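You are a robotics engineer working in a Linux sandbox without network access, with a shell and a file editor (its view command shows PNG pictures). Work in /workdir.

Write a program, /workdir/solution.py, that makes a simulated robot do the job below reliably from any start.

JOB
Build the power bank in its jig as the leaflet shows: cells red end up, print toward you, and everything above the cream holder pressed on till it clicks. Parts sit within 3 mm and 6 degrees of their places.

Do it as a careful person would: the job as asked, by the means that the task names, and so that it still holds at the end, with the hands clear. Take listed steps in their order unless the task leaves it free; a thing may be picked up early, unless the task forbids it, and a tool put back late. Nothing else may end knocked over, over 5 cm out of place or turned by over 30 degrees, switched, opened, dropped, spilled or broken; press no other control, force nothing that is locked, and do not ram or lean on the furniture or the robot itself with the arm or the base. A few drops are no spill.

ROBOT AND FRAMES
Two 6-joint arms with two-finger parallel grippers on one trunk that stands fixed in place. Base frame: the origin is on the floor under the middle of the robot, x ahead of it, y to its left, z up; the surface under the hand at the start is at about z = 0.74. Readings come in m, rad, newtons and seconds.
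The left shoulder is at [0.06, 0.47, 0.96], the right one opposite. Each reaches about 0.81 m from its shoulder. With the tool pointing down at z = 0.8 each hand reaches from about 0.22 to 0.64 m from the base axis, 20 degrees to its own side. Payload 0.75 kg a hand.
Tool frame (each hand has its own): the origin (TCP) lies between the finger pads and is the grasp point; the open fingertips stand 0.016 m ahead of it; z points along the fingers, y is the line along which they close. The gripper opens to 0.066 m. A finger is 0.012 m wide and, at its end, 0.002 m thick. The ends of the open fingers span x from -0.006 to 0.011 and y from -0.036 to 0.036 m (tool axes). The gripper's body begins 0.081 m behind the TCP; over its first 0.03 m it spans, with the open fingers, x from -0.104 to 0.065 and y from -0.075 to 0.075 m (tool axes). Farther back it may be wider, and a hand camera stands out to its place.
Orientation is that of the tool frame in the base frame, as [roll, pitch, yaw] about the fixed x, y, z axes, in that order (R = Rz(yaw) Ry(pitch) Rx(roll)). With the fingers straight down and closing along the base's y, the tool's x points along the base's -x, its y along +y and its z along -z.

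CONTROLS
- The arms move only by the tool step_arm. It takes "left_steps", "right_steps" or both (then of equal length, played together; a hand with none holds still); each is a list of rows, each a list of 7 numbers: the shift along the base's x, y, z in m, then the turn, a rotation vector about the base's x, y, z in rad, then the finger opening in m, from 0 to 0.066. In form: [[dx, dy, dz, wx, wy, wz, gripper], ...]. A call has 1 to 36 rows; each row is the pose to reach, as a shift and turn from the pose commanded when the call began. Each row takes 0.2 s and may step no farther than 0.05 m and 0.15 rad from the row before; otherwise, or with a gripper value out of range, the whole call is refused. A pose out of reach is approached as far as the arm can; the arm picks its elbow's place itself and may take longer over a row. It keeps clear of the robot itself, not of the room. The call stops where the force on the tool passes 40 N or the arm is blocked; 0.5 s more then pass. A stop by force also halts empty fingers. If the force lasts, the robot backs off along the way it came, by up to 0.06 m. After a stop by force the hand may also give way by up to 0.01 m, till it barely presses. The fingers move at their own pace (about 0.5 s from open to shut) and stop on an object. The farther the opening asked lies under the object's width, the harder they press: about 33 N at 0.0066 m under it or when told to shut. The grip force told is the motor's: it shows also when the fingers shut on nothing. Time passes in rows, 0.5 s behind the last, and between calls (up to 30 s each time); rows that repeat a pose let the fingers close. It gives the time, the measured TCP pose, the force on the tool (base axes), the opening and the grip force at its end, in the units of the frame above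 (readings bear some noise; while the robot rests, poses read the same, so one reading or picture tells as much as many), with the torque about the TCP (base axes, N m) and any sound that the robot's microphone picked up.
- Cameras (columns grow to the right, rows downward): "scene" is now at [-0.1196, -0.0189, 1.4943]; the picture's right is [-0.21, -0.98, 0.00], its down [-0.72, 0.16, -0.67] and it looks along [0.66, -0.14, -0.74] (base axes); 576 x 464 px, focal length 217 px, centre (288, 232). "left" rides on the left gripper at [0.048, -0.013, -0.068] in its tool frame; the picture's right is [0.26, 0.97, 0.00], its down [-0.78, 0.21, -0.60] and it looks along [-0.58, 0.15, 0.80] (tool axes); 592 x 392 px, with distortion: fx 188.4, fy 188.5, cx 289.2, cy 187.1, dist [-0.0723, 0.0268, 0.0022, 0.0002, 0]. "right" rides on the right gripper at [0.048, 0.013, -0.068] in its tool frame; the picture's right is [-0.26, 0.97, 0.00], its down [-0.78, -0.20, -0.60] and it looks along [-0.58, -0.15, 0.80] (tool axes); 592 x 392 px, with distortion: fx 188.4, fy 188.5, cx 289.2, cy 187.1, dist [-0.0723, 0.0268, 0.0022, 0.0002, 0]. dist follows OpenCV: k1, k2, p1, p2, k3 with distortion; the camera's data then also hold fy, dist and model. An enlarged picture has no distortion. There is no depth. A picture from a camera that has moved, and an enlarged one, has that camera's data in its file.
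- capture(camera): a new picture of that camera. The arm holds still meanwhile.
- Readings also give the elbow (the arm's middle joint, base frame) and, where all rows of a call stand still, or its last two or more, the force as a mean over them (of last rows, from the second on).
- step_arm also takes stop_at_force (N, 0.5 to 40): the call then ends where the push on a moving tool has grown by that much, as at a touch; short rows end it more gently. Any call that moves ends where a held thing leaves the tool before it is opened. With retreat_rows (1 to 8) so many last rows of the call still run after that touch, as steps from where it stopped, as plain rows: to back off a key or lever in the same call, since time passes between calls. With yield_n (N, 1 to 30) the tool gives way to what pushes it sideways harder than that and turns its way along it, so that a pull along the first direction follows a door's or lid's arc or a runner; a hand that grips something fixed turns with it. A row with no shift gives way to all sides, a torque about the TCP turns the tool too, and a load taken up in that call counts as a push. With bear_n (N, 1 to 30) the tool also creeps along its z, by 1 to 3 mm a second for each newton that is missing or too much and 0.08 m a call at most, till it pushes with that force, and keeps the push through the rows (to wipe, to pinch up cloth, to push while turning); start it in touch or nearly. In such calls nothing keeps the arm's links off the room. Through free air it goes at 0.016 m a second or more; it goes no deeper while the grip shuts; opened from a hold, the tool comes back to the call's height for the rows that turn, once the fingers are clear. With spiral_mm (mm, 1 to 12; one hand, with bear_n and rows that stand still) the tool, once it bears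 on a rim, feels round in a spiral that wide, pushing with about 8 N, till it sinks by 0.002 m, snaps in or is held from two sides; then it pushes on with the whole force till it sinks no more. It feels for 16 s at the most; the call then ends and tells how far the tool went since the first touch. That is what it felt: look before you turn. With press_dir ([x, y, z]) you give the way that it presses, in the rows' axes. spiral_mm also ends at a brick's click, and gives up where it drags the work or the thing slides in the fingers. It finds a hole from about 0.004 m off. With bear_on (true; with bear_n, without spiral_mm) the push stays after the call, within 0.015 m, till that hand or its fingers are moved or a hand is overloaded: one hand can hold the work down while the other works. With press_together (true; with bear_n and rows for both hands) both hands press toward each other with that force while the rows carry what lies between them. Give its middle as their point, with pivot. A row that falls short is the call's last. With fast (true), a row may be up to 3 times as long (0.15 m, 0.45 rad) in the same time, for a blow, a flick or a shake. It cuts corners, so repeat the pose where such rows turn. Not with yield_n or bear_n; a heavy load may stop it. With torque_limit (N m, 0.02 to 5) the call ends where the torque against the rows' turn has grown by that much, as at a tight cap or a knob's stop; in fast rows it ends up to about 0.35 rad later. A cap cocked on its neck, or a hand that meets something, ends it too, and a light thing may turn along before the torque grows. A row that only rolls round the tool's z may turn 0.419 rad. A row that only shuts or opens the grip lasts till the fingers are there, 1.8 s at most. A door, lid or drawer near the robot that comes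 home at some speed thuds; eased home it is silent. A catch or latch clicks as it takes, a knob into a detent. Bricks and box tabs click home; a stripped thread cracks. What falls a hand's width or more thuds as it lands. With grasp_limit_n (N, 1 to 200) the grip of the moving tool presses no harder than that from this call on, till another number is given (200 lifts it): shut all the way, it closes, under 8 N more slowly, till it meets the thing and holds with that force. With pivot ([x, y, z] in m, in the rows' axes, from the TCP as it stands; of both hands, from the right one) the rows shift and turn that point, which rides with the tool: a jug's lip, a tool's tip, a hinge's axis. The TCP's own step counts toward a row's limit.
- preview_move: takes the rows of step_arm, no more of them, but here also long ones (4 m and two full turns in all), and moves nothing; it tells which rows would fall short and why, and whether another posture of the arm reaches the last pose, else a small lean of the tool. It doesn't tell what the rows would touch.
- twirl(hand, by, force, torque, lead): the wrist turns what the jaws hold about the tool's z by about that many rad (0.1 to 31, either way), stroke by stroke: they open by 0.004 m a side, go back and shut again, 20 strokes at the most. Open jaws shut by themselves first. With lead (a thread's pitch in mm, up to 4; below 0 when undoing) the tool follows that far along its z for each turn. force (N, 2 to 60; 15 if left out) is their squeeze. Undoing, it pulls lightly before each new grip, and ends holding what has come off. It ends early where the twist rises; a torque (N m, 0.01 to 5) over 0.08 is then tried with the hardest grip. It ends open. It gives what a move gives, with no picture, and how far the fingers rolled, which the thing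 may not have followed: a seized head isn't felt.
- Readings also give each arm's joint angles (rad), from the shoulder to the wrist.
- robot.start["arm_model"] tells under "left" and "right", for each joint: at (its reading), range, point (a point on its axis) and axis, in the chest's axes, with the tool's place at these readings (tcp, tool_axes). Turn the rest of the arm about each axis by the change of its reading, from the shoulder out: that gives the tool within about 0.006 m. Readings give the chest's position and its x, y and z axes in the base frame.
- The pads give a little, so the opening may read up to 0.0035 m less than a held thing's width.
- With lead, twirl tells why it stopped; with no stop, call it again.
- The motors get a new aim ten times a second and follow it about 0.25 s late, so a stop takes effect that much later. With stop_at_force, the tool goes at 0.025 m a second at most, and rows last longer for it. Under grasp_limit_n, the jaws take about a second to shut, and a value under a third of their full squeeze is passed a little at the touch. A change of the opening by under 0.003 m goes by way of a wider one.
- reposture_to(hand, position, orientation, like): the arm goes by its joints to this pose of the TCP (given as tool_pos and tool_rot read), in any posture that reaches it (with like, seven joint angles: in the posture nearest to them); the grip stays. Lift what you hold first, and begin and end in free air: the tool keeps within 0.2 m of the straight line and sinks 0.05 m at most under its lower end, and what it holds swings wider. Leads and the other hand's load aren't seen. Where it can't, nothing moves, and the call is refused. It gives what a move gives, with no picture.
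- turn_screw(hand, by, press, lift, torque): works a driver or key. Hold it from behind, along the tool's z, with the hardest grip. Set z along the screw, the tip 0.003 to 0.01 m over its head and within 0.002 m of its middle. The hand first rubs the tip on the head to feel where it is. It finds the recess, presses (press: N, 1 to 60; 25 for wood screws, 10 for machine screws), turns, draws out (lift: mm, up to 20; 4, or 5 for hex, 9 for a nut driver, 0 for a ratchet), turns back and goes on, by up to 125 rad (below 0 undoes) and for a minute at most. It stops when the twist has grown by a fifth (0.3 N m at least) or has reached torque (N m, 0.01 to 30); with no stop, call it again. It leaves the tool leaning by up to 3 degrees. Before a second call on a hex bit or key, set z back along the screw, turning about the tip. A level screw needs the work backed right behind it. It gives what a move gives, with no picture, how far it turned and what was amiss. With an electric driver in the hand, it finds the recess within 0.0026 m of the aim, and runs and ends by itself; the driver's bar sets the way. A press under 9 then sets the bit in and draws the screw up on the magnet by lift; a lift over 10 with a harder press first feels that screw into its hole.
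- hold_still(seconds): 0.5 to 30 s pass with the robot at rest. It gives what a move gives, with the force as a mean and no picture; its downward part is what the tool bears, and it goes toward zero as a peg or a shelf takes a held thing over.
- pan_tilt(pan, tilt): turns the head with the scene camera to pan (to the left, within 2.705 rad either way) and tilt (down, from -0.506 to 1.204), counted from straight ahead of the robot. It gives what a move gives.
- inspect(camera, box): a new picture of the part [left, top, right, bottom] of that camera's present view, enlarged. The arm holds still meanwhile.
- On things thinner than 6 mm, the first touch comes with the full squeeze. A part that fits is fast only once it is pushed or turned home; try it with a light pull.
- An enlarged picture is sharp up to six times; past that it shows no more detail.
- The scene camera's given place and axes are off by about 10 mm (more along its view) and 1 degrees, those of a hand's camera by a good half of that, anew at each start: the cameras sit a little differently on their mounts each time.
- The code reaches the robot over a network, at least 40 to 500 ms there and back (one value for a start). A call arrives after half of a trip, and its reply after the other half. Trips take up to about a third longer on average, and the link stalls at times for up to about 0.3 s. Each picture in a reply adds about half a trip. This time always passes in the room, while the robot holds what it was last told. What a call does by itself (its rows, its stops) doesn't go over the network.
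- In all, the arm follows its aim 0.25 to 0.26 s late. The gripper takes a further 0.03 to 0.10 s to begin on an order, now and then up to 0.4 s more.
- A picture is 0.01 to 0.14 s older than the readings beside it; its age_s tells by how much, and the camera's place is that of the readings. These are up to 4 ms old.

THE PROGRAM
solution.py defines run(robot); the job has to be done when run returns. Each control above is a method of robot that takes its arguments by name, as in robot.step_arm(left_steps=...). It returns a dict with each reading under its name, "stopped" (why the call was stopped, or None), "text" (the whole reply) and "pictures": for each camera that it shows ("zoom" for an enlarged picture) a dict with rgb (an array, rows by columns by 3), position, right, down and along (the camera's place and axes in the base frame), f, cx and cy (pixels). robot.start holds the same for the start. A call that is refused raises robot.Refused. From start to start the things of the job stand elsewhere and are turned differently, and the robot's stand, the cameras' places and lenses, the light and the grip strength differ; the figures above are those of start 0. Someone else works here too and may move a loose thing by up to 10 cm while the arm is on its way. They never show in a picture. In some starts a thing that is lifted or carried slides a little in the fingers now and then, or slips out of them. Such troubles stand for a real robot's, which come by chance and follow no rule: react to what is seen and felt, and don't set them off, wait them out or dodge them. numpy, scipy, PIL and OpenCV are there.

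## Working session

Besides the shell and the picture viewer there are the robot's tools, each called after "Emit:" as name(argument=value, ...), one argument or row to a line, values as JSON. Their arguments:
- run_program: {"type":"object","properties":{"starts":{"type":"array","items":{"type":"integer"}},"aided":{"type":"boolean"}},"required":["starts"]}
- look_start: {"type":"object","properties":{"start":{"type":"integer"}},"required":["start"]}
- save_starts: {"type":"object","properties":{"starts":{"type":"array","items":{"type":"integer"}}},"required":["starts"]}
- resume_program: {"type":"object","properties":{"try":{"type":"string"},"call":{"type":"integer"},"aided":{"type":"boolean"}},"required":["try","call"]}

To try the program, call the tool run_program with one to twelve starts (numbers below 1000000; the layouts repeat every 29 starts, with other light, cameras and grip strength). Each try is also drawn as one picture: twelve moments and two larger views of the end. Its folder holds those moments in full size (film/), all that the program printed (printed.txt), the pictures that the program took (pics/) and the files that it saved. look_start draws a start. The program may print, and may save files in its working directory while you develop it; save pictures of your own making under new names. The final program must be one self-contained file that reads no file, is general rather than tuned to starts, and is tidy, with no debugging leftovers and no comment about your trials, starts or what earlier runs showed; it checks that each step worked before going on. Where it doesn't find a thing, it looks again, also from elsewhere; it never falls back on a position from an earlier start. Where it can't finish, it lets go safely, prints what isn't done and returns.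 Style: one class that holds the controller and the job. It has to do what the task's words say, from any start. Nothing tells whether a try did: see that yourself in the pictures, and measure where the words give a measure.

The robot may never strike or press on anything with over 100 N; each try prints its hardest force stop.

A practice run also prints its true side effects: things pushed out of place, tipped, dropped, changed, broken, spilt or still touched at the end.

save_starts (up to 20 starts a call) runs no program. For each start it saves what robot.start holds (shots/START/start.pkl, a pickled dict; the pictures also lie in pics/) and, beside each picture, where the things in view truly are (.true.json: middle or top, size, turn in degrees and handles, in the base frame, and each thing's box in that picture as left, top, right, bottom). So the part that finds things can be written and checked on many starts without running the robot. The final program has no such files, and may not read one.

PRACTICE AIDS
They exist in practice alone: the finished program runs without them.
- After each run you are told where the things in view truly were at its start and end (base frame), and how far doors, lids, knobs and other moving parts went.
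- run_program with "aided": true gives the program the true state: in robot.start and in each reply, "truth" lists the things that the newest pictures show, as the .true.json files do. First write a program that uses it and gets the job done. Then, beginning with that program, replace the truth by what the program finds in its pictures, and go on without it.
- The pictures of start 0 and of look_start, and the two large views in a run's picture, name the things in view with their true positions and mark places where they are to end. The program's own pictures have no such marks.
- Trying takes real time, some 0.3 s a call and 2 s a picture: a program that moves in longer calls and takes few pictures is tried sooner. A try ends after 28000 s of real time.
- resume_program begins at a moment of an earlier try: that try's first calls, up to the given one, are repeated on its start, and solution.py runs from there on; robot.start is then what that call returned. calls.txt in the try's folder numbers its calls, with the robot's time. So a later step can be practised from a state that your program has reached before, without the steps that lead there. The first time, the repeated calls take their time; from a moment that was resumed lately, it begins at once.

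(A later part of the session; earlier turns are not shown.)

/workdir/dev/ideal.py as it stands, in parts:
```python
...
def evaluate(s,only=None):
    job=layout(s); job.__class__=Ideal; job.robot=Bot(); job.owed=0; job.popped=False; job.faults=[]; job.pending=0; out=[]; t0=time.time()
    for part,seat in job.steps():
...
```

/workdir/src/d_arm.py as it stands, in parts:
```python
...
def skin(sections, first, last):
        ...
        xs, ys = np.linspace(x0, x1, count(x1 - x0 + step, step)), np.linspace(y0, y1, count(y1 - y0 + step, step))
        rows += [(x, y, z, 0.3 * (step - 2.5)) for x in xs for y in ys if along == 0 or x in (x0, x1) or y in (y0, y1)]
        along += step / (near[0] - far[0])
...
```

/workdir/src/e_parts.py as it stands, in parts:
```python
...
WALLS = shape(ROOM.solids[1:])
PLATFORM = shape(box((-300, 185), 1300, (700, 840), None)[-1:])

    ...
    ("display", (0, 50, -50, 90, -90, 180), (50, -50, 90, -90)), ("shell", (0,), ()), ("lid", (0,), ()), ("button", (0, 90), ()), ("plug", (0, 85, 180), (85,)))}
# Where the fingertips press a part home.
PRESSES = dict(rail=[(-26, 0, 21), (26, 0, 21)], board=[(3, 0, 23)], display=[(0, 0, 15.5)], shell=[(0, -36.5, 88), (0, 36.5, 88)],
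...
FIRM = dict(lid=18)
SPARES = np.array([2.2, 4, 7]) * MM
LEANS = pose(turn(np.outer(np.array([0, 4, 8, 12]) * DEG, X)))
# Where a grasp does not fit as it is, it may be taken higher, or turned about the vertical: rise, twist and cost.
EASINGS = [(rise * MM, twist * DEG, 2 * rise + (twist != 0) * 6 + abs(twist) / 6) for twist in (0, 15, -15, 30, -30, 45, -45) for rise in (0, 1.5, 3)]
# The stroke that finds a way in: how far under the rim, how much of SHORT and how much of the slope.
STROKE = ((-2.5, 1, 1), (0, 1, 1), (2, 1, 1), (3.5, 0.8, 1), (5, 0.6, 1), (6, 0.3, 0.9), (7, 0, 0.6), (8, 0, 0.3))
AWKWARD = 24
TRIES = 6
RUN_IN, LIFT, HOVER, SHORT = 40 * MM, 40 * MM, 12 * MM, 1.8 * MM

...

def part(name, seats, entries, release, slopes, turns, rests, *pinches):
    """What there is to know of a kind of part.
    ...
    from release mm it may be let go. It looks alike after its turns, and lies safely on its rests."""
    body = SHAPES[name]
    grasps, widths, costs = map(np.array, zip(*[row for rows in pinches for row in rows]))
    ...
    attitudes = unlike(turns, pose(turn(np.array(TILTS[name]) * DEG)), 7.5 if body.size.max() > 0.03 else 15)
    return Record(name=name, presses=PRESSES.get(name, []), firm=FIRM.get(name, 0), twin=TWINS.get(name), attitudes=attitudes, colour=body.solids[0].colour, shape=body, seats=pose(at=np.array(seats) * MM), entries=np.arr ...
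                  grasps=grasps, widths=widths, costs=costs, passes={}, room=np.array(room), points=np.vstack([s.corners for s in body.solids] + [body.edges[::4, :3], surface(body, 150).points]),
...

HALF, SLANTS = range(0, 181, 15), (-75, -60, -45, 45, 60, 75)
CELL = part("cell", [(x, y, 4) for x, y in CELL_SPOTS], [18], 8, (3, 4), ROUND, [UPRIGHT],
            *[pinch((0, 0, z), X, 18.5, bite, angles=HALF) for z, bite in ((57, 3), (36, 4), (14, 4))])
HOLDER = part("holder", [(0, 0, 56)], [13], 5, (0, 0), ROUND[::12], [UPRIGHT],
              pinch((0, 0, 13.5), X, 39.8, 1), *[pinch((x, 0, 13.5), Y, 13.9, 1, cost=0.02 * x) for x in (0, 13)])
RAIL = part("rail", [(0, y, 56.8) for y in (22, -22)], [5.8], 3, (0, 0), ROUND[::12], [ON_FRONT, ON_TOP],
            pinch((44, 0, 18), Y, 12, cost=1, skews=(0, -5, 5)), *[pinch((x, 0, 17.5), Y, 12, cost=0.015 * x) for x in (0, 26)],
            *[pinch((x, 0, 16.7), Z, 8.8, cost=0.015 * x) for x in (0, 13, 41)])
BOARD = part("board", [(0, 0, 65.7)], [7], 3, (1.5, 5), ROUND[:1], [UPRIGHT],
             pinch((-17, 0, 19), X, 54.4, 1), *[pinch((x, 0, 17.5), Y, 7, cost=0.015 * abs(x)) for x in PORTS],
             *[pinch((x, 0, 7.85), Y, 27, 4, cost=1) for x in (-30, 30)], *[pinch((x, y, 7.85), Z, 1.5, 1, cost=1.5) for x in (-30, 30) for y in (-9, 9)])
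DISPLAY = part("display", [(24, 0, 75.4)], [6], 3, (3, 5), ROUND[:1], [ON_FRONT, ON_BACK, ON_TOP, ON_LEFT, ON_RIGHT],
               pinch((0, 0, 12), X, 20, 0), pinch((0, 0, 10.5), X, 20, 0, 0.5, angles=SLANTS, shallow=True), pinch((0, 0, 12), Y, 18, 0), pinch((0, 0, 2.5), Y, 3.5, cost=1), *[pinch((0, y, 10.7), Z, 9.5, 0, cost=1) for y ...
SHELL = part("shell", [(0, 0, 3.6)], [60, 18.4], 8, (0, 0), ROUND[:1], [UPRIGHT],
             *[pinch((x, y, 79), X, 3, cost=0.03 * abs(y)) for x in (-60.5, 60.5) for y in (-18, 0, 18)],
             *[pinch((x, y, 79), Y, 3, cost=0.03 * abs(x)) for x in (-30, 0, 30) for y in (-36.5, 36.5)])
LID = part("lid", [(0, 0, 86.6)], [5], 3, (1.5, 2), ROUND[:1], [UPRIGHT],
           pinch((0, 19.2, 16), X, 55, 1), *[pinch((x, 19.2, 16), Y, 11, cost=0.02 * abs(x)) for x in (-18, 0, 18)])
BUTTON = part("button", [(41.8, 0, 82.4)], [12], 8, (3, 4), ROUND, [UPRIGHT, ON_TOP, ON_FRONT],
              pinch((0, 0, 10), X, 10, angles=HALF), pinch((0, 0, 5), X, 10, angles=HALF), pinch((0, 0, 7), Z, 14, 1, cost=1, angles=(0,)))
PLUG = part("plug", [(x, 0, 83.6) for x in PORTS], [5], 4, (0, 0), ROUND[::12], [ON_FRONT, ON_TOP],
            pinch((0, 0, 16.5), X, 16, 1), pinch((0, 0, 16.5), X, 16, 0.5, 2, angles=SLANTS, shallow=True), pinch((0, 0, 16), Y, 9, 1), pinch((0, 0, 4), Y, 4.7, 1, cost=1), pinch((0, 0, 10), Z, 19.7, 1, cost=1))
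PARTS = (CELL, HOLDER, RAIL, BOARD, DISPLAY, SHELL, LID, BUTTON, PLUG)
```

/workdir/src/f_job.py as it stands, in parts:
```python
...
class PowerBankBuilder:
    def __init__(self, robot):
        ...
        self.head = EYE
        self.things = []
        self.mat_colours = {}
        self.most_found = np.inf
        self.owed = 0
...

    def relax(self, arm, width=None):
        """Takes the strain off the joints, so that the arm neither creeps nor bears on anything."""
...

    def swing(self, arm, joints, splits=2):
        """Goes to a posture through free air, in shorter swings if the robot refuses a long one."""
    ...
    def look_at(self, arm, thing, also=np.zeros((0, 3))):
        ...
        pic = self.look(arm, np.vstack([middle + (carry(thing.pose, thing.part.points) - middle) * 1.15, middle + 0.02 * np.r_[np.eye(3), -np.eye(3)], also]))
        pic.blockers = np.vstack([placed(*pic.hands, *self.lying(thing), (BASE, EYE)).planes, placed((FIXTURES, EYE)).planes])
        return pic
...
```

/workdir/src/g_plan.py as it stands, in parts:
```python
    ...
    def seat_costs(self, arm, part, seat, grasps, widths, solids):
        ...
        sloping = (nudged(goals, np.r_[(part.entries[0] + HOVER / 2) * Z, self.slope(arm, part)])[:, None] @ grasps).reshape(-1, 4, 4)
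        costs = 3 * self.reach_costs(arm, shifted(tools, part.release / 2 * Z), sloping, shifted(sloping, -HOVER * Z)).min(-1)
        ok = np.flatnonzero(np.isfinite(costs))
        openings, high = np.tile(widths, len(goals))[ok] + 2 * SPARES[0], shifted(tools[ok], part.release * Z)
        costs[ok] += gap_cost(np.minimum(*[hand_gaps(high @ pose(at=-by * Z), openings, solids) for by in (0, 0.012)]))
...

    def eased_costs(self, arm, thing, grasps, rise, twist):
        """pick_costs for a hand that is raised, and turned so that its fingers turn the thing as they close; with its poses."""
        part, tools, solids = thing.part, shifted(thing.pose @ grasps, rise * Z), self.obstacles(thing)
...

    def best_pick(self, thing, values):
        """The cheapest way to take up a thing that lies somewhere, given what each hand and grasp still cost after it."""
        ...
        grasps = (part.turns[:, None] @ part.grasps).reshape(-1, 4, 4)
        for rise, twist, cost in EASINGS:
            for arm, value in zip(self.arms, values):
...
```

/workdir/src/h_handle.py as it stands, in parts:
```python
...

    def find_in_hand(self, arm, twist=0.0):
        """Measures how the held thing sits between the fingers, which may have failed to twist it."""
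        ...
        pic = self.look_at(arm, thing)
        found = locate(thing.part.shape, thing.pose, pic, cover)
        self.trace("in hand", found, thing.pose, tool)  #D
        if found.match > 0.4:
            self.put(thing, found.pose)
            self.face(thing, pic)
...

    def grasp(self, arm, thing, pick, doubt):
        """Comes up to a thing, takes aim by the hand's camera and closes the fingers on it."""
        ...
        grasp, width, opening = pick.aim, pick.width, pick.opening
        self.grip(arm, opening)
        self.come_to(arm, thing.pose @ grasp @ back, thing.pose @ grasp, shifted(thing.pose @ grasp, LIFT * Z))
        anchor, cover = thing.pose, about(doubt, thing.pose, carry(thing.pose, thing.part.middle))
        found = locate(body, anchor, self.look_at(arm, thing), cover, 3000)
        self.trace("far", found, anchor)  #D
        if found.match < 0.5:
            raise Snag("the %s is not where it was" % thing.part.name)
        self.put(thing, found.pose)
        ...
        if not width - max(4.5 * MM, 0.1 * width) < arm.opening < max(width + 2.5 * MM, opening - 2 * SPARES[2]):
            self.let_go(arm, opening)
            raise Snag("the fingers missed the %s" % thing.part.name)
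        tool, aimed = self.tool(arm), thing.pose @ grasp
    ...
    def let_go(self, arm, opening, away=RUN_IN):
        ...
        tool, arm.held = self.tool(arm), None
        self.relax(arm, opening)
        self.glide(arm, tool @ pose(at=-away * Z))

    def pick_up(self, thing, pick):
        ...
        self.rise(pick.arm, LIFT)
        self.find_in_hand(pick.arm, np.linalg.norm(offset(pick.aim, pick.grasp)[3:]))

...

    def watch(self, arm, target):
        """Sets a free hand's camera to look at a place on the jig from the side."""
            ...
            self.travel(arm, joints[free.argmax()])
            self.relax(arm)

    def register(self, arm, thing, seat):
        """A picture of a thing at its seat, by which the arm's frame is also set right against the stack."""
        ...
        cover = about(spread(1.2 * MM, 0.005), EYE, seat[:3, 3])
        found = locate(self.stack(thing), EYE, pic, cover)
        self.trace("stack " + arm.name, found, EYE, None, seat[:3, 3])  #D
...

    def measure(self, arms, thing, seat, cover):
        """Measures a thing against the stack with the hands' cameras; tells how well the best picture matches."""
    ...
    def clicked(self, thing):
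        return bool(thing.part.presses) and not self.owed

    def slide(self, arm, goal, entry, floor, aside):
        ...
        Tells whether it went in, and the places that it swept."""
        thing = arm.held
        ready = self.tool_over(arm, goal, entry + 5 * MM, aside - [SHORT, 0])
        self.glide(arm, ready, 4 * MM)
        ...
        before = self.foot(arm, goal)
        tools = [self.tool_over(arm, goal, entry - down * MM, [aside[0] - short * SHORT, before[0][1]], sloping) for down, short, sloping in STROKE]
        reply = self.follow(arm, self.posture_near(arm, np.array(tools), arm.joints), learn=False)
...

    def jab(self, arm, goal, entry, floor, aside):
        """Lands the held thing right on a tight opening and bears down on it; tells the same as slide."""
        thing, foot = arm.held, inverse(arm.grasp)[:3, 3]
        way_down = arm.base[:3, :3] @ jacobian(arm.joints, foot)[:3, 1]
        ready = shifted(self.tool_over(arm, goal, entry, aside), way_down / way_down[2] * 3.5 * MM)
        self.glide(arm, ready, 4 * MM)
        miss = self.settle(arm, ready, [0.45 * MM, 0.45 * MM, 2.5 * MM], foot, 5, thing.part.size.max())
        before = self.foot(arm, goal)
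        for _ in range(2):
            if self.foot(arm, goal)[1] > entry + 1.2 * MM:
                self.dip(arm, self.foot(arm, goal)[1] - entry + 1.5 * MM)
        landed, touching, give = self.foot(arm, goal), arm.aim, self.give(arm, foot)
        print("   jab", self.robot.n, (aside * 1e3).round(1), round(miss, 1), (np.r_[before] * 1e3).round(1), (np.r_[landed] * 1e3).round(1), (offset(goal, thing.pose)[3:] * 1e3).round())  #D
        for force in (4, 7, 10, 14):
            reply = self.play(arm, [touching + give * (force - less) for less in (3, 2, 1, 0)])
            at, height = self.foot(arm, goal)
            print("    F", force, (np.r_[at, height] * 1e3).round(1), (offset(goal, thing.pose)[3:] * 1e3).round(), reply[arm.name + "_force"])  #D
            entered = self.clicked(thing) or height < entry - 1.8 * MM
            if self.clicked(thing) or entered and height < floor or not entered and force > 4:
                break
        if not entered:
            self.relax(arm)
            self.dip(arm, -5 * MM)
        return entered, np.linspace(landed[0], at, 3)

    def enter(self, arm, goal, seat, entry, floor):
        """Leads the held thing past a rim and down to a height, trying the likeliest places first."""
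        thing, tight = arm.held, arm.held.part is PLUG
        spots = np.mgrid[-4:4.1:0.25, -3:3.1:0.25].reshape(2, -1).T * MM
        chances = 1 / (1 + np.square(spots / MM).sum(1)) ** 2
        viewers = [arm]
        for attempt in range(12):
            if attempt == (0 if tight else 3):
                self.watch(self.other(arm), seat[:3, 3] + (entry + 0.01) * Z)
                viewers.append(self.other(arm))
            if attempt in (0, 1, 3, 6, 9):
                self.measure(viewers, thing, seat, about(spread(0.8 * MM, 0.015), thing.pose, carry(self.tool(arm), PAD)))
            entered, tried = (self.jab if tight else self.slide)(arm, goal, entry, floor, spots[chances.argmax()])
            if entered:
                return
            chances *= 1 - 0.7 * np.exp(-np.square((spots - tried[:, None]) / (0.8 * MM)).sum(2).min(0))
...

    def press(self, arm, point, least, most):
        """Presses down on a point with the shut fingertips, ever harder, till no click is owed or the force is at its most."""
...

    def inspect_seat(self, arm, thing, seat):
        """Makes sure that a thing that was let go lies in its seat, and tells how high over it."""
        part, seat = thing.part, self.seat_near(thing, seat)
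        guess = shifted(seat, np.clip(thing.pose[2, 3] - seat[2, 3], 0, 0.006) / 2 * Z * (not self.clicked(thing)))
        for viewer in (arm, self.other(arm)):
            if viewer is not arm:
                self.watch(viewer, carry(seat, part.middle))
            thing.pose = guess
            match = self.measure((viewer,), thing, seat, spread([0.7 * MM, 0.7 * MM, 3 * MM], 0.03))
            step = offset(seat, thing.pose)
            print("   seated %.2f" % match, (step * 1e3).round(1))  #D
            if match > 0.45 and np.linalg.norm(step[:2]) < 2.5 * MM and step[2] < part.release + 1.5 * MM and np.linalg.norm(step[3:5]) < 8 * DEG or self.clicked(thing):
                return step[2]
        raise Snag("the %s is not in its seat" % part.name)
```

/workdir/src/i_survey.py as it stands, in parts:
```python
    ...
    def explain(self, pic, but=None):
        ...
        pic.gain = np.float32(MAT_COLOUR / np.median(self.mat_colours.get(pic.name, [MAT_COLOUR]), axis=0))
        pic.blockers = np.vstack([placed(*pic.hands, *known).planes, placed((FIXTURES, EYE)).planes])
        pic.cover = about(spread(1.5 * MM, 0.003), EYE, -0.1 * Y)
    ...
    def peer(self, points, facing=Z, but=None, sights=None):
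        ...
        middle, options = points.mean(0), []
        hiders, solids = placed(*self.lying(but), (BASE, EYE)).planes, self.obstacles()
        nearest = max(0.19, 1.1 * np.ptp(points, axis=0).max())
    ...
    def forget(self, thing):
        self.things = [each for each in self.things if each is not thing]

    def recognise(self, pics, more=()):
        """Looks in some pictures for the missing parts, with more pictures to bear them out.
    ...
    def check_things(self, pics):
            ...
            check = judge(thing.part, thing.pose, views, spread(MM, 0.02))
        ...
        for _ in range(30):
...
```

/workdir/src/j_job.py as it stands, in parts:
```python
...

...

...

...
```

View /workdir/pics/a.png

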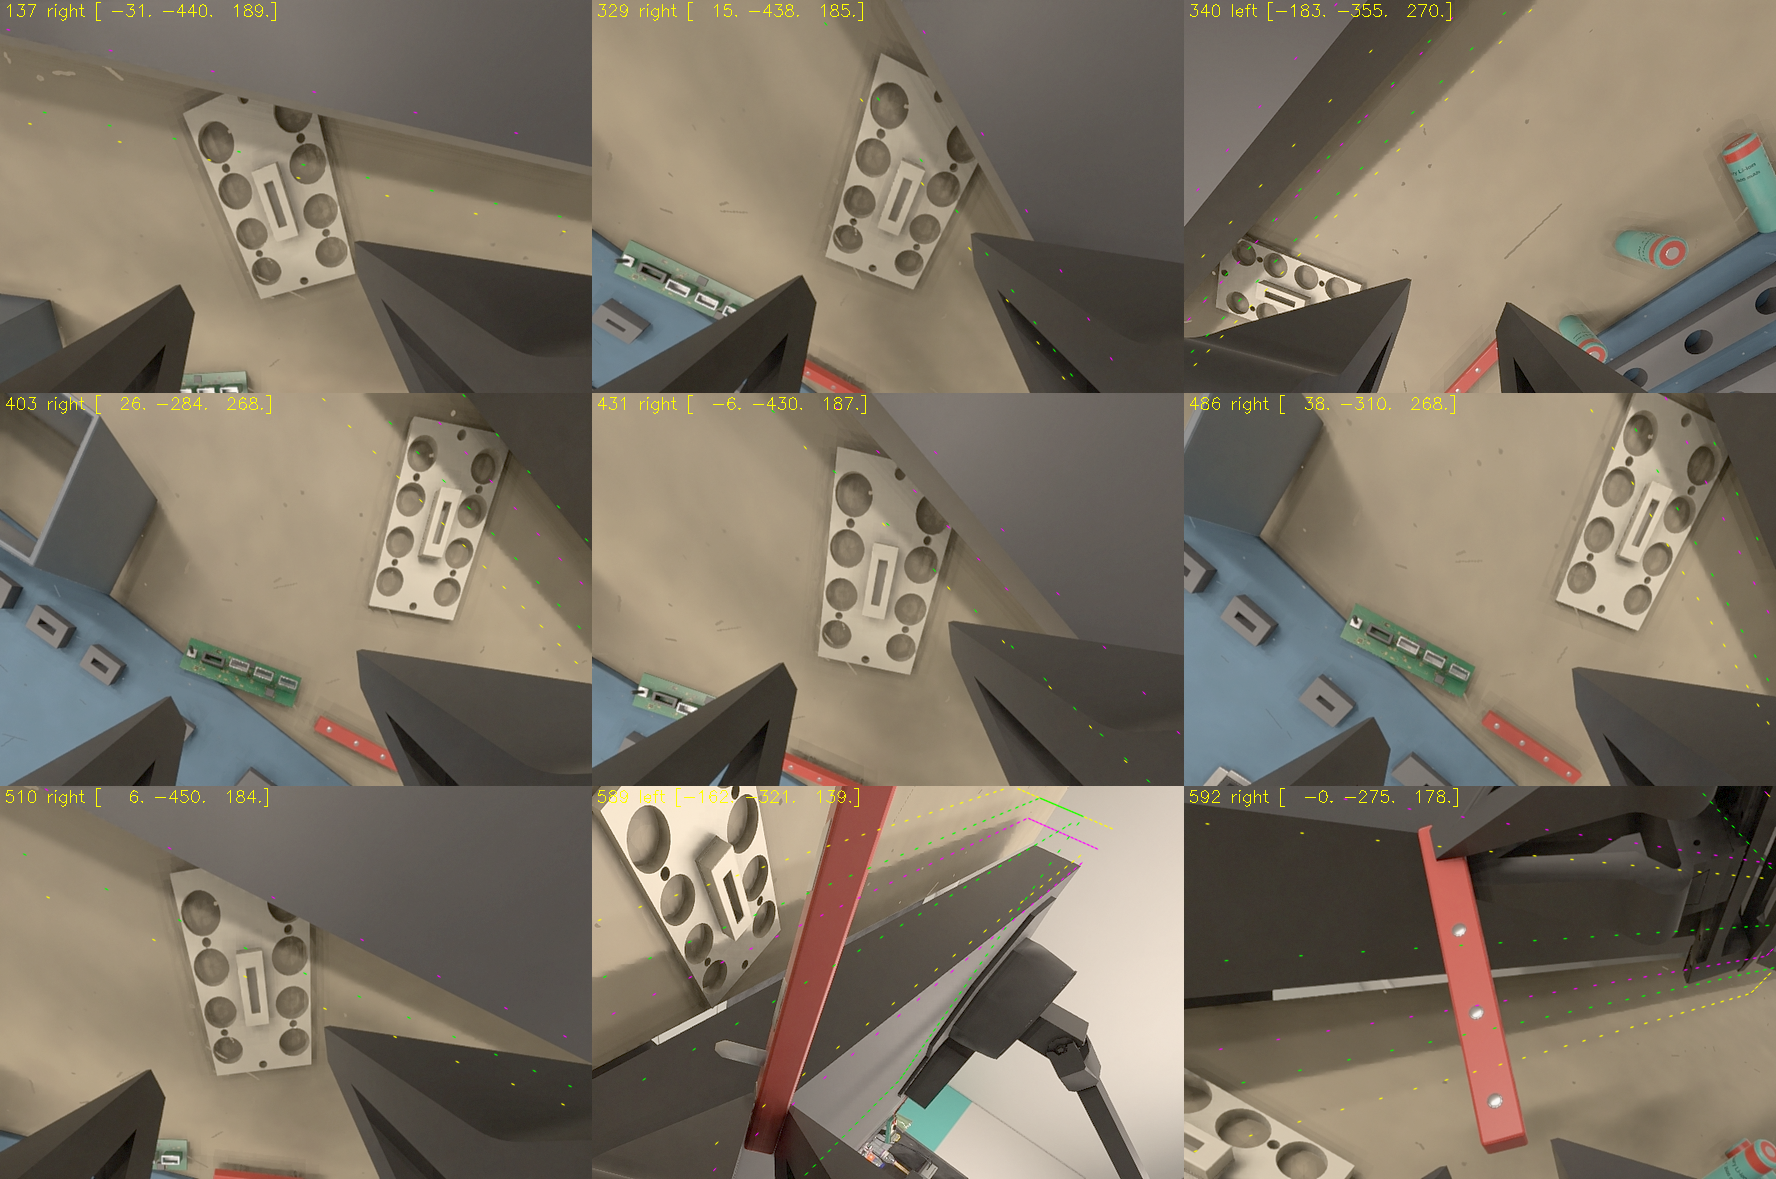

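```bash
cd /workdir/dev; cp -r ../src /workdir/dev/src_034; cat > /tmp/e.py <<'E'
from ed import *
# platform, hand margins
sub('e_parts.py','PLATFORM = shape(box((-300, 185), 1300, (700, 840), None)[-1:])','PLATFORM = shape(box((-300, 170), 1300, (775, 840), None)[-1:])')
sub('d_arm.py','(x, y, z, 0.3 * (step - 2.5))','(x, y, z, 0.3 * (step - 2.5) + 0.035 * max(-z - 10, 0))')
# parts
between('e_parts.py','# Where the fingertips press a part home.','SPARES =','')
between('e_parts.py','# Where a grasp does not fit','# The stroke','''# Where a grasp does not fit as it is, it may be taken higher, or turned about the vertical, or leaning: rise, twist, lean and cost.
EASINGS = [(rise * MM, twist * DEG, lean * DEG, 2 * rise + (twist or lean) / 6 * np.sign(twist + lean) + 6 * bool(twist or lean))
           for twist, lean in ((0, 0), (0, 10), (0, -10), (15, 0), (-15, 0), (30, 0), (-30, 0), (45, 0), (-45, 0)) for rise in (0, 1.5, 3)]
''')
sub('e_parts.py','2 * rise + (twist or lean) / 6 * np.sign(twist + lean) + 6 * bool(twist or lean))','2 * rise + abs(twist + lean) / 6 + 6 * bool(twist or lean))')
sub('e_parts.py','how much of SHORT and','how far short and')
sub('e_parts.py','RUN_IN, LIFT, HOVER, SHORT = 40 * MM, 40 * MM, 12 * MM, 1.8 * MM','RUN_IN, LIFT, HOVER = 40 * MM, 40 * MM, 12 * MM')
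between('e_parts.py','def part(name','    body = SHAPES','''def part(name, seats, entries, release, turns, rests, presses, *pinches, slopes=(0, 0), short=1.8, clicks=True, firm=0, twin=None):
    """What there is to know of a kind of part.

    It has to find its way in at the entries, in mm over the seat; it lands short of them by some mm, its foot sloping by
    so many degrees along x and y. It may be let go between the two heights of release, and is then pressed home at the
    presses, with firm newtons at least. It looks alike after its turns, has the outline of its twin and lies safely on its rests."""
''')
between('e_parts.py','    return Record(name=name, presses','\n\nHALF, SLANTS','''    return Record(name=name, shape=body, colour=body.solids[0].colour, middle=body.middle, size=body.size, skin=surface(body, 500),
                  points=np.vstack([s.corners for s in body.solids] + [body.edges[::4, :3], surface(body, 150).points]),
                  turns=turns, twin=twin, attitudes=attitudes, rests=unlike(turns, np.array(rests), 15),
                  grasps=grasps, widths=widths, costs=costs, room=np.array(room), passes={},
                  seats=pose(at=np.array(seats) * MM), entries=np.array(entries) * MM, release=np.array(release) * MM,
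                  slopes=np.array(slopes) * DEG, short=short * MM, presses=np.array(presses) * MM, clicks=clicks, firm=firm)
''')
between('e_parts.py','HALF, SLANTS','PARTS = (','''HALF, SLANTS = range(0, 181, 15), (-75, -60, -45, 45, 60, 75)
CELL = part("cell", [(x, y, 4) for x, y in CELL_SPOTS], [18], (0, 8), ROUND, [UPRIGHT], [(0, 0, 65)],
            *[pinch((0, 0, z), X, 18.5, bite, angles=HALF) for z, bite in ((57, 3), (36, 4), (14, 4))],
            slopes=(3, 4), clicks=False, firm=3)
HOLDER = part("holder", [(0, 0, 56)], [13], (9.5, 10), ROUND[::12], [UPRIGHT], [(16, 0, 16.8), (-16, 0, 16.8)],
              pinch((0, 0, 13.5), X, 39.8, 1), *[pinch((x, 0, 13.5), Y, 13.9, 1, cost=0.02 * x) for x in (0, 13)],
              short=0.4, clicks=False, firm=3)
RAIL = part("rail", [(0, y, 56.8) for y in (-22, 22)], [5.8], (0, 3), ROUND[::12], [ON_FRONT, ON_TOP], [(-26, 0, 21), (26, 0, 21)],
            pinch((44, 0, 18), Y, 12, cost=1, skews=(0, -5, 5)), *[pinch((x, 0, 17.5), Y, 12, cost=0.015 * x) for x in (0, 26)],
            *[pinch((x, 0, 16.7), Z, 8.8, cost=0.015 * x) for x in (0, 13, 41)],
            short=1.2)
BOARD = part("board", [(0, 0, 65.7)], [7], (0, 3), ROUND[:1], [UPRIGHT], [(3, 0, 23)],
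             pinch((-17, 0, 19), X, 54.4, 1), *[pinch((x, 0, 17.5), Y, 7, cost=0.015 * abs(x)) for x in PORTS],
             *[pinch((x, 0, 7.85), Y, 27, 4, cost=1) for x in (-30, 30)], *[pinch((x, y, 7.85), Z, 1.5, 1, cost=1.5) for x in (-30, 30) for y in (-9, 9)],
             slopes=(1.5, 5))
DISPLAY = part("display", [(24, 0, 75.4)], [6], (0, 3), ROUND[:1], [ON_FRONT, ON_BACK, ON_TOP, ON_LEFT, ON_RIGHT], [(0, 0, 15.5)],
               pinch((0, 0, 12), X, 20, 0), pinch((0, 0, 10.5), X, 20, 0, 0.5, angles=SLANTS, shallow=True), pinch((0, 0, 12), Y, 18, 0),
               pinch((0, 0, 2.5), Y, 3.5, cost=1), *[pinch((0, y, 10.7), Z, 9.5, 0, cost=1) for y in (-6, 6)],
               slopes=(3, 5), twin=HALF_TURN)
SHELL = part("shell", [(0, 0, 3.6)], [60, 18.4], (0, 8), ROUND[:1], [UPRIGHT], [(0, -36.5, 88), (0, 36.5, 88)],
             *[pinch((x, y, 79), X, 3, cost=0.03 * abs(y)) for x in (-60.5, 60.5) for y in (-18, 0, 18)],
             *[pinch((x, y, 79), Y, 3, cost=0.03 * abs(x)) for x in (-30, 0, 30) for y in (-36.5, 36.5)],
             twin=HALF_TURN)
LID = part("lid", [(0, 0, 86.6)], [5], (0, 3), ROUND[:1], [UPRIGHT], [(-4, -9, 8), (0, 19.2, 21.5)],
           pinch((0, 19.2, 16), X, 55, 1), *[pinch((x, 19.2, 16), Y, 11, cost=0.02 * abs(x)) for x in (-18, 0, 18)],
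           slopes=(1.5, 2), firm=18)
BUTTON = part("button", [(41.8, 0, 85.3)], [9.2], (0, 5), ROUND, [UPRIGHT, ON_TOP, ON_FRONT], [(0, 0, 14)],
              pinch((0, 0, 10), X, 10, angles=HALF), pinch((0, 0, 5), X, 10, angles=HALF), pinch((0, 0, 7), Z, 14, 1, cost=1, angles=(0,)),
              slopes=(3, 4), twin=END_OVER_END)
PLUG = part("plug", [(x, 0, 83.6) for x in PORTS], [5], (0, 4), ROUND[::12], [ON_FRONT, ON_TOP], [(0, 0, 20)],
            pinch((0, 0, 16.5), X, 16, 1), pinch((0, 0, 16.5), X, 16, 0.5, 2, angles=SLANTS, shallow=True), pinch((0, 0, 16), Y, 9, 1),
            pinch((0, 0, 4), Y, 4.7, 1, cost=1), pinch((0, 0, 10), Z, 19.7, 1, cost=1))
''')
# vision
open('c_vision.py','a').write('''

def track(body, start, pic, cover, *doubts):
    """Like locate, but while the shape is not plainly there, it looks farther afield by these shifts and turns."""
    best = locate(body, start, pic, cover)
    for doubt in doubts:
        if best.match < 0.62:
            found = locate(body, start, pic, cover + about(spread(*doubt), start, carry(start, body.middle)), 8000)
            if found.match > max(best.match + 0.1, 0.55) and found.seen > 0.6 * best.seen:
                best = found
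    return best
''')
sub('e_parts.py','AWKWARD = 24','# How far a thing may have slid, or have gone astray: shift and turn.\nSLID, ASTRAY = (2.5 * MM, 0.07), (7 * MM, 0.25)\nAWKWARD = 24')
# planner
sub('g_plan.py','shifted(tools, part.release / 2 * Z)','shifted(tools, part.release.mean() * Z)')
sub('g_plan.py','shifted(tools[ok], part.release * Z)','shifted(tools[ok], part.release[1] * Z)')
between('g_plan.py','    def eased_costs','    def best_pick','''    def eased_costs(self, arm, thing, grasps, rise, twist, lean):
        """pick_costs for a hand that is raised, and turned so that its fingers turn the thing as they close; with its poses."""
        part, tools, solids = thing.part, shifted(thing.pose @ grasps, rise * Z), self.obstacles(thing)
        widths, room = np.tile(part.widths, len(part.turns)), np.tile(part.room, len(part.turns))
        pivots, swings = pose(at=carry(tools, PAD)), pose(turn(twist * Z + lean * np.cross(tools[:, :3, 1], Z)))
        swings = pivots @ swings @ inverse(pivots)
        if twist or lean:
            widths = widths / np.cos(twist + lean) + 0.012 * np.tan(abs(twist + lean))
            costs, openings = self.pick_costs(arm, swings @ tools, widths, np.tile(SPARES[:, None], len(tools)), self.obstacles())
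            costs += 12 * (widths > 0.5 * part.size.max()) * bool(twist)
            for i in np.flatnonzero(np.isfinite(costs)):
                costs[i] += gap_cost(distances(carry(swings[i] @ thing.pose, part.points) + 4 * MM * Z, solids).min())
        else:
            costs, openings = self.pick_costs(arm, tools, widths, room, solids)
        costs[(np.abs(tools[:, 2, 1]) > 0.3) & bool(rise or twist or lean)] = np.inf
        return costs, openings, inverse(thing.pose) @ tools, inverse(thing.pose) @ swings @ tools

''')
sub('g_plan.py','for rise, twist, cost in EASINGS','for rise, twist, lean, cost in EASINGS')
sub('g_plan.py','grasps, rise, twist)\n                    costs +=','grasps, rise, twist, lean)\n                    costs +=')
# handling
between('h_handle.py','    def find_in_hand','    def grasp','''    def find_in_hand(self, arm, swing=np.zeros(3)):
        """Measures how the held thing sits between the fingers, which may have failed to swing it round."""
        thing, tool = arm.held, self.tool(arm)
        cover = turned(spread([1.5 * MM, 0.4 * MM, 1.5 * MM], [0.05, 0.06, 0.03]), tool[:3, :3]) + spread(0.01 * np.linalg.norm(swing), 0)
        cover[3:, 3:] += 0.5 * np.outer(swing, swing)
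        pic = self.look_at(arm, thing)
        found = track(thing.part.shape, thing.pose, pic, about(cover, thing.pose, carry(tool, PAD)), ASTRAY)
        self.trace("in hand", found, thing.pose, tool)  #D
        if found.match > 0.4:
            self.put(thing, found.pose)
            self.face(thing, pic)

''')
sub('h_handle.py','''        found = locate(body, anchor, self.look_at(arm, thing), cover, 3000)
        self.trace("far", found, anchor)  #D
        if found.match < 0.5:
''','''        found = track(body, anchor, self.look_at(arm, thing), cover, SLID)
        self.trace("far", found, anchor)  #D
        if found.match < 0.5:
            if self.on_stack(thing):
                self.forget(thing)
''')
sub('h_handle.py','''            self.let_go(arm, opening)
            raise Snag("the fingers missed''','''            self.relax(arm)
            self.let_go(arm, opening)
            raise Snag("the fingers missed''')
sub('h_handle.py','        self.relax(arm, opening)\n','        self.grip(arm, opening)\n')
between('f_job.py','    def relax','    def swing','''    def relax(self, arm):
        """Takes the strain off the joints, so that the arm neither creeps nor bears on anything."""
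        arm.ways = np.zeros(6)
        self.play(arm, [arm.joints + self.lead(arm, arm.joints, arm.ways)])

''')
sub('h_handle.py','self.find_in_hand(pick.arm, np.linalg.norm(offset(pick.aim, pick.grasp)[3:]))','self.find_in_hand(pick.arm, thing.pose[:3, :3] @ offset(pick.aim, pick.grasp)[3:])')
sub('h_handle.py','''    def watch(self''','''    def on_stack(self, thing):
        """Whether a thing lies on what is in the jig."""
        free = all(thing is not arm.held for arm in self.arms)
        return free and (np.abs(carry(thing.pose, thing.part.middle)[:2]) < BASE.size[:2] / 2 + 5 * MM).all()

    def watch(self''')
sub('h_handle.py','found = locate(self.stack(thing), EYE, pic, cover)','found = track(self.stack(thing), EYE, pic, cover, (2 * MM, 0.04))')
sub('h_handle.py','''        if found.match > 0.4:
            arm.base,''','''        if found.match > 0.4 and found.seen > 40:
            arm.base,''')
sub('h_handle.py','def measure(self, arms, thing, seat, cover):','def measure(self, arms, thing, seat, cover, *doubts):')
sub('h_handle.py','''            found = locate(thing.part.shape, thing.pose, pic, cover)
            self.trace("  thing"''','''            found = track(thing.part.shape, thing.pose, pic, cover, *doubts)
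            self.trace("  thing"''')
sub('h_handle.py','return bool(thing.part.presses) and not self.owed','return thing.part.clicks and not self.owed')
sub('h_handle.py','''        thing = arm.held
        ready = self.tool_over(arm, goal, entry + 5 * MM, aside - [SHORT, 0])''','''        thing, part = arm.held, arm.held.part
        ready = self.tool_over(arm, goal, entry + 5 * MM, aside - [part.short, 0])''')
sub('h_handle.py','short * SHORT','short * part.short')
between('h_handle.py','    def jab','    def press','''    def jab(self, arm, goal, entry, floor, aside):
        """Lands the held thing right on a tight opening and bears down on it.

        It may stick there however little it went in, so it is not lifted again; this tells the same as slide."""
        thing, foot = arm.held, inverse(arm.grasp)[:3, 3]
        way_down = arm.base[:3, :3] @ jacobian(arm.joints, foot)[:3, 1]
        ready = shifted(self.tool_over(arm, goal, entry, aside), way_down / way_down[2] * 3.5 * MM)
        self.glide(arm, ready, 4 * MM)
        miss = self.settle(arm, ready, [0.45 * MM, 0.45 * MM, 2.5 * MM], foot, 8, thing.part.size.max())
        before = self.foot(arm, goal)  #D
        for _ in range(3):
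            if self.foot(arm, goal)[1] > entry + 1.2 * MM:
                self.dip(arm, self.foot(arm, goal)[1] - entry + 1.5 * MM)
        touching, give = arm.aim, self.give(arm, foot)
        print("   jab", self.robot.n, (aside * 1e3).round(1), round(miss, 1), (np.r_[before] * 1e3).round(1), (np.r_[self.foot(arm, goal)] * 1e3).round(1), (offset(goal, thing.pose)[3:] * 1e3).round())  #D
        for force in (4, 7, 10):
            if not self.clicked(thing) and self.foot(arm, goal)[1] > floor:
                reply = self.play(arm, [touching + give * (force - less) for less in (3, 2, 1, 0)])
                print("    F", force, (np.r_[self.foot(arm, goal)] * 1e3).round(1), (offset(goal, thing.pose)[3:] * 1e3).round(), reply[arm.name + "_force"])  #D
        self.play(arm, np.linspace(arm.aim, touching, 4)[1:])
        return True, None

    def enter(self, arm, goal, seat, entry, floor):
        """Leads the held thing past a rim and down to a height, trying the likeliest places first."""
        thing, tight = arm.held, arm.held.part is PLUG
        spots = np.mgrid[-4:4.1:0.25, -3:3.1:0.25].reshape(2, -1).T * MM
        chances = 1 / (1 + np.square(spots / MM).sum(1)) ** 2
        viewers = [arm]
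        for attempt in range(12):
            if attempt == (0 if tight else 3):
                self.watch(self.other(arm), seat[:3, 3] + (entry + 0.01) * Z)
                viewers.append(self.other(arm))
            if attempt in (0, 1, 3, 6, 9):
                self.measure(viewers, thing, seat, about(spread(0.8 * MM, 0.015), thing.pose, carry(self.tool(arm), PAD)), SLID)
            entered, tried = (self.jab if tight else self.slide)(arm, goal, entry, floor, spots[chances.argmax()])
            if entered:
                return
            chances *= 1 - 0.7 * np.exp(-np.square((spots - tried[:, None]) / (0.8 * MM)).sum(2).min(0))
        raise Snag("the %s does not enter its seat" % thing.part.name)

    def insert(self, arm, goal, seat):
        """Leads the held thing into its seat as far as there is room for the fingers, and lets it go."""
        part, opening = arm.held.part, arm.grip_width + 2 * SPARES[0]
        heights = np.linspace(*part.release, 9)
        gaps = hand_gaps(np.array([self.tool_over(arm, goal, height, sloping=0) for height in heights]), opening, self.obstacles())
        lowest = heights[np.argmax(gaps > min(0.5 * MM, gaps.max() - 0.1 * MM))]
        print("   lowest", lowest, (gaps * 1e3).round(1))  #D
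        self.come_over(arm, self.tool_over(arm, goal, part.entries[0] + HOVER), self.tool_over(arm, goal, part.release.mean(), sloping=0))
        for entry, floor in zip(part.entries, [*part.entries[1:] + HOVER, lowest]):
            self.enter(arm, goal, seat, entry, floor)
        self.let_go(arm, arm.opening + 3.3 * MM if gaps.max() < MM else opening, 0.03)

''')
between('h_handle.py','    def inspect_seat',None,'''    def inspect_seat(self, arm, thing, seat):
        """Makes sure that a thing that was let go lies in its seat, and tells how high over it."""
        part, seat = thing.part, self.seat_near(thing, seat)
        thing.pose, best = shifted(seat, np.clip(thing.pose[2, 3] - seat[2, 3], 0, 0.006) / 2 * Z * (not self.clicked(thing))), 0
        for viewer in (arm, self.other(arm)):
            if viewer is not arm:
                self.watch(viewer, carry(seat, part.middle))
            match = self.measure((viewer,), thing, seat, spread([0.7 * MM, 0.7 * MM, 3 * MM], 0.03), *(() if self.clicked(thing) else (SLID, ASTRAY)))
            step, best = offset(seat, thing.pose), max(best, match)
            print("   seated %.2f" % match, (step * 1e3).round(1))  #D
            near = np.linalg.norm(step[:2]) < 2.5 * MM and step[2] < part.release[1] + 1.5 * MM and np.linalg.norm(step[3:5]) < 10 * DEG
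            if match > 0.45 and near or self.clicked(thing):
                return step[2]
        if best < 0.45:
            self.forget(thing)
        raise Snag("the %s is not in its seat" % part.name)
''')
# survey
sub('i_survey.py','pic.blockers = np.vstack([placed(*pic.hands, *known).planes, placed((FIXTURES, EYE)).planes])','pic.blockers = placed(*pic.hands, *known, (FIXTURES, EYE), (PLATFORM, self.room)).planes')
sub('f_job.py','pic.blockers = np.vstack([placed(*pic.hands, *self.lying(thing), (BASE, EYE)).planes, placed((FIXTURES, EYE)).planes])','pic.blockers = placed(*pic.hands, *self.lying(thing), (BASE, EYE), (FIXTURES, EYE), (PLATFORM, self.room)).planes')
sub('i_survey.py','placed(*self.lying(but), (BASE, EYE)).planes, self.obstacles()','placed(*self.lying(but), (BASE, EYE), (PLATFORM, self.room)).planes, self.obstacles()')
sub('i_survey.py','''        self.things = [each for each in self.things if each is not thing]
''','''        self.things = [each for each in self.things if each is not thing]
        self.last_seen[thing.part.name] = thing.pose[:3, 3]
''')
sub('f_job.py','        self.things = []\n','        self.things = []\n        self.last_seen = {}\n')
sub('i_survey.py','if check.seen > 0.4 and check.score < 0.6:','if check.seen > 0.4 and check.score < 0.6 and not self.on_stack(thing):')
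sub('i_survey.py','-0.38:0.15:0.02','-0.44:0.15:0.02')
sub('i_survey.py','''        wanted = 1.0 + 20 * hidden(spots, scene[0].pose[:3, 3], np.vstack([solids.planes, scene[0].blockers]))
''','''        wanted = 1.0 + 20 * hidden(spots, scene[0].pose[:3, 3], self.explain(scene[0]).blockers)
        wanted *= 1 + 3 * (np.linalg.norm(spots - self.last_seen.get(part.name, Z), axis=1) < 0.13)
''')
sub('i_survey.py','first where the scene camera does not see."""','first where it was lost or may be hidden."""')
# job
between('j_job.py','    def secure','    def free_hands','''    def secure(self, arm, thing, seat):
        """Makes sure that a thing lies in its seat, and presses it home till it clicks; also any that came loose."""
        part, height = thing.part, self.inspect_seat(arm, thing, seat)
        for most in (12, 18, 24):
            earlier = [each for each in self.things[::-1] if each.seated and each.part.clicks and self.popped]
            for each, point in [(each, point) for each in [thing] + earlier for point in each.part.presses]:
                if self.owed or not part.clicks and height > 2.5 * MM:
                    self.press(arm, carry(each.pose, point), each.part.firm, most)
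                    height = self.inspect_seat(arm, thing, seat)
            if height > part.entries[-1] - MM and not self.clicked(thing):
                break
        if height > 2.5 * MM and not self.clicked(thing):
            raise Snag("the %s does not go home" % part.name)
        if self.owed:
            self.faults.append("no click was heard from the " + part.name)
        thing.pose, thing.seated = self.seat_near(thing, seat), True

    def choose(self, part, seat):
        """The loose part that is best to take next, looked at from near by; first any that went astray on the stack."""
        scene = self.survey(part)
        things = self.loose(part)
        if not things:
            raise Snag("no %s is to be seen" % part.name)
        for thing in filter(self.on_stack, things):
            return thing
        if len(things) > 1:
            chart = self.chart(things[0], seat)
            things.sort(key=lambda thing: self.best_pick(thing, chart.values).cost + 2 * thing.mishaps)
        self.examine(things[0], scene)
        return things[0]

    def mount(self, part, seat):
        """Finds a part, brings it to its seat and makes it fast there."""
        thing = self.choose(part, seat)
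        arm, goal = self.fetch(thing, seat)
        thing.mishaps += 1
        self.insert(arm, goal, seat)
        self.secure(arm, thing, seat)

''')
sub('j_job.py','''        """The parts and their seats in the leaflet's order; those far from the nearer arm come first, the middle plug last."""
        shoulder = min((arm.home[:3, 3] for arm in self.arms), key=np.linalg.norm)
        steps = [(part, seat) for part in PARTS for seat in sorted(part.seats, key=lambda seat: -np.linalg.norm(seat[:3, 3] - shoulder))]
''','''        """The parts and their seats in the leaflet's order: the cells far from the nearer arm first, the middle plug last."""
        shoulder = min((arm.home[:3, 3] for arm in self.arms), key=np.linalg.norm)
        cells = sorted(CELL.seats, key=lambda seat: -np.linalg.norm(seat[:3, 3] - shoulder))
        steps = [(part, seat) for part in PARTS for seat in (cells if part is CELL else part.seats)]
''')
sub('j_job.py','int(bool(part.presses))','int(part.clicks)')
E
./py /tmp/e.py; sed -i 's/int(bool(part.presses))/int(part.clicks)/; s/job.popped=False;/job.popped=False; job.last_seen={};/' ideal.py; sed -i 's/^_sol.locate=\(.*\)$/_sol.locate=\1/' ideal.py; time ./py ideal.py 0 1 2 4
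```

```text
0 calls 723 cpu 132 ce:Pr,I6 ce:Pl,R,Pr,I2 ce:Pl,R,Pr,I1 ce:Pl,I4 ce:Pl,R,Pr,I3 ce:Pl,R,Pr,I1 ce:Pl,R,Pr,I2 ce:Pl,R,Pr,I2 ho:Pl,R,Pr,I3 ra:Pl,R,Pl,R,Pl,R,Pl,R,!!the rail does not get into a fit grasp!! ra:Pl27~30,!!there is no way on with the rail!! bo:Pr,!!there is no way on with the board!! di:Pr19,!!there is no way on with the display!! sh:Pr,R,Pr,I2 li:Pr,I3 bu:Pr,I6 pl:Pr,!!there is no way on with the plug!! pl:Pr,I4 pl:RAKEl-7,Pr17,I15
1 calls 708 cpu 101 ce:Pr,I6 ce:Pl,R,Pr,I2 ce:Pl,R,Pr,I3 ce:Pl,I3 ce:Pr,I2 ce:Pl,R,Pr,I2 ce:Pl,R,Pr,I2 ce:Pl,R,Pr,I2 ho:Pl,R,Pr,I3 ra:Pl,!!there is no way on with the rail!! ra:Pr22,!!there is no way on with the rail!! bo:Pr,!!there is no way on with the board!! di:Pr(shell),R(shell),Pr14,I13 sh:Pr,I2 li:Pr,I3 bu:Pr,I6 pl:Pr,I8 pl:Pl14,R,Pr,I2 pl:Pr49~30,I15
2 calls 795 cpu 105 ce:Pr,I6 ce:Pr,I3 ce:Pl,R,Pr,I3 ce:Pl,I3 ce:Pl,R,Pr,I6 ce:Pl,R,Pr,I2 ce:Pl,R,Pr,I3 ce:Pl,R,Pr,I3 ho:Pl,R,Pr,I3 ra:Pl,R,Pl,R,Pl,R,Pl,R,!!the rail does not get into a fit grasp!! ra:Pl30,R,Pl16,R,Pl16,R,Pl16,R,!!the rail does not get into a fit grasp!! bo:Pr,!!there is no way on with the board!! di:Pr13,I12 sh:Pr,R,Pr,I2 li:Pr,R,Pr,I3 bu:Pr,I6 pl:Pr,I6 pl:Pr,I2 pl:Pr16,I16
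4 calls 737 cpu 70 ce:Pr,I8 ce:Pl,R,Pr,I4 ce:Pl,R,Pr,I3 ce:Pl,I3 ce:Pl,R,Pr,I6 ce:Pl,R,Pr,I1 ce:Pl,R,Pr,I3 ce:Pl,R,Pr,I3 ho:Pl,R,Pr,I3 ra:Pr15,!!there is no way on with the rail!! ra:Pl29~10,R,Pl14,R,Pl14,R,Pl14,R,!!the rail does not get into a fit grasp!! bo:Pr,!!there is no way on with the board!! di:Pr,I11 sh:Pr,I2 li:Pr,I2 bu:Pr,I6 pl:Pr,I4 pl:Pr,I4 pl:Pr15,I14
real	6m51.325s
user	6m24.537s
sys	0m22.250s
```

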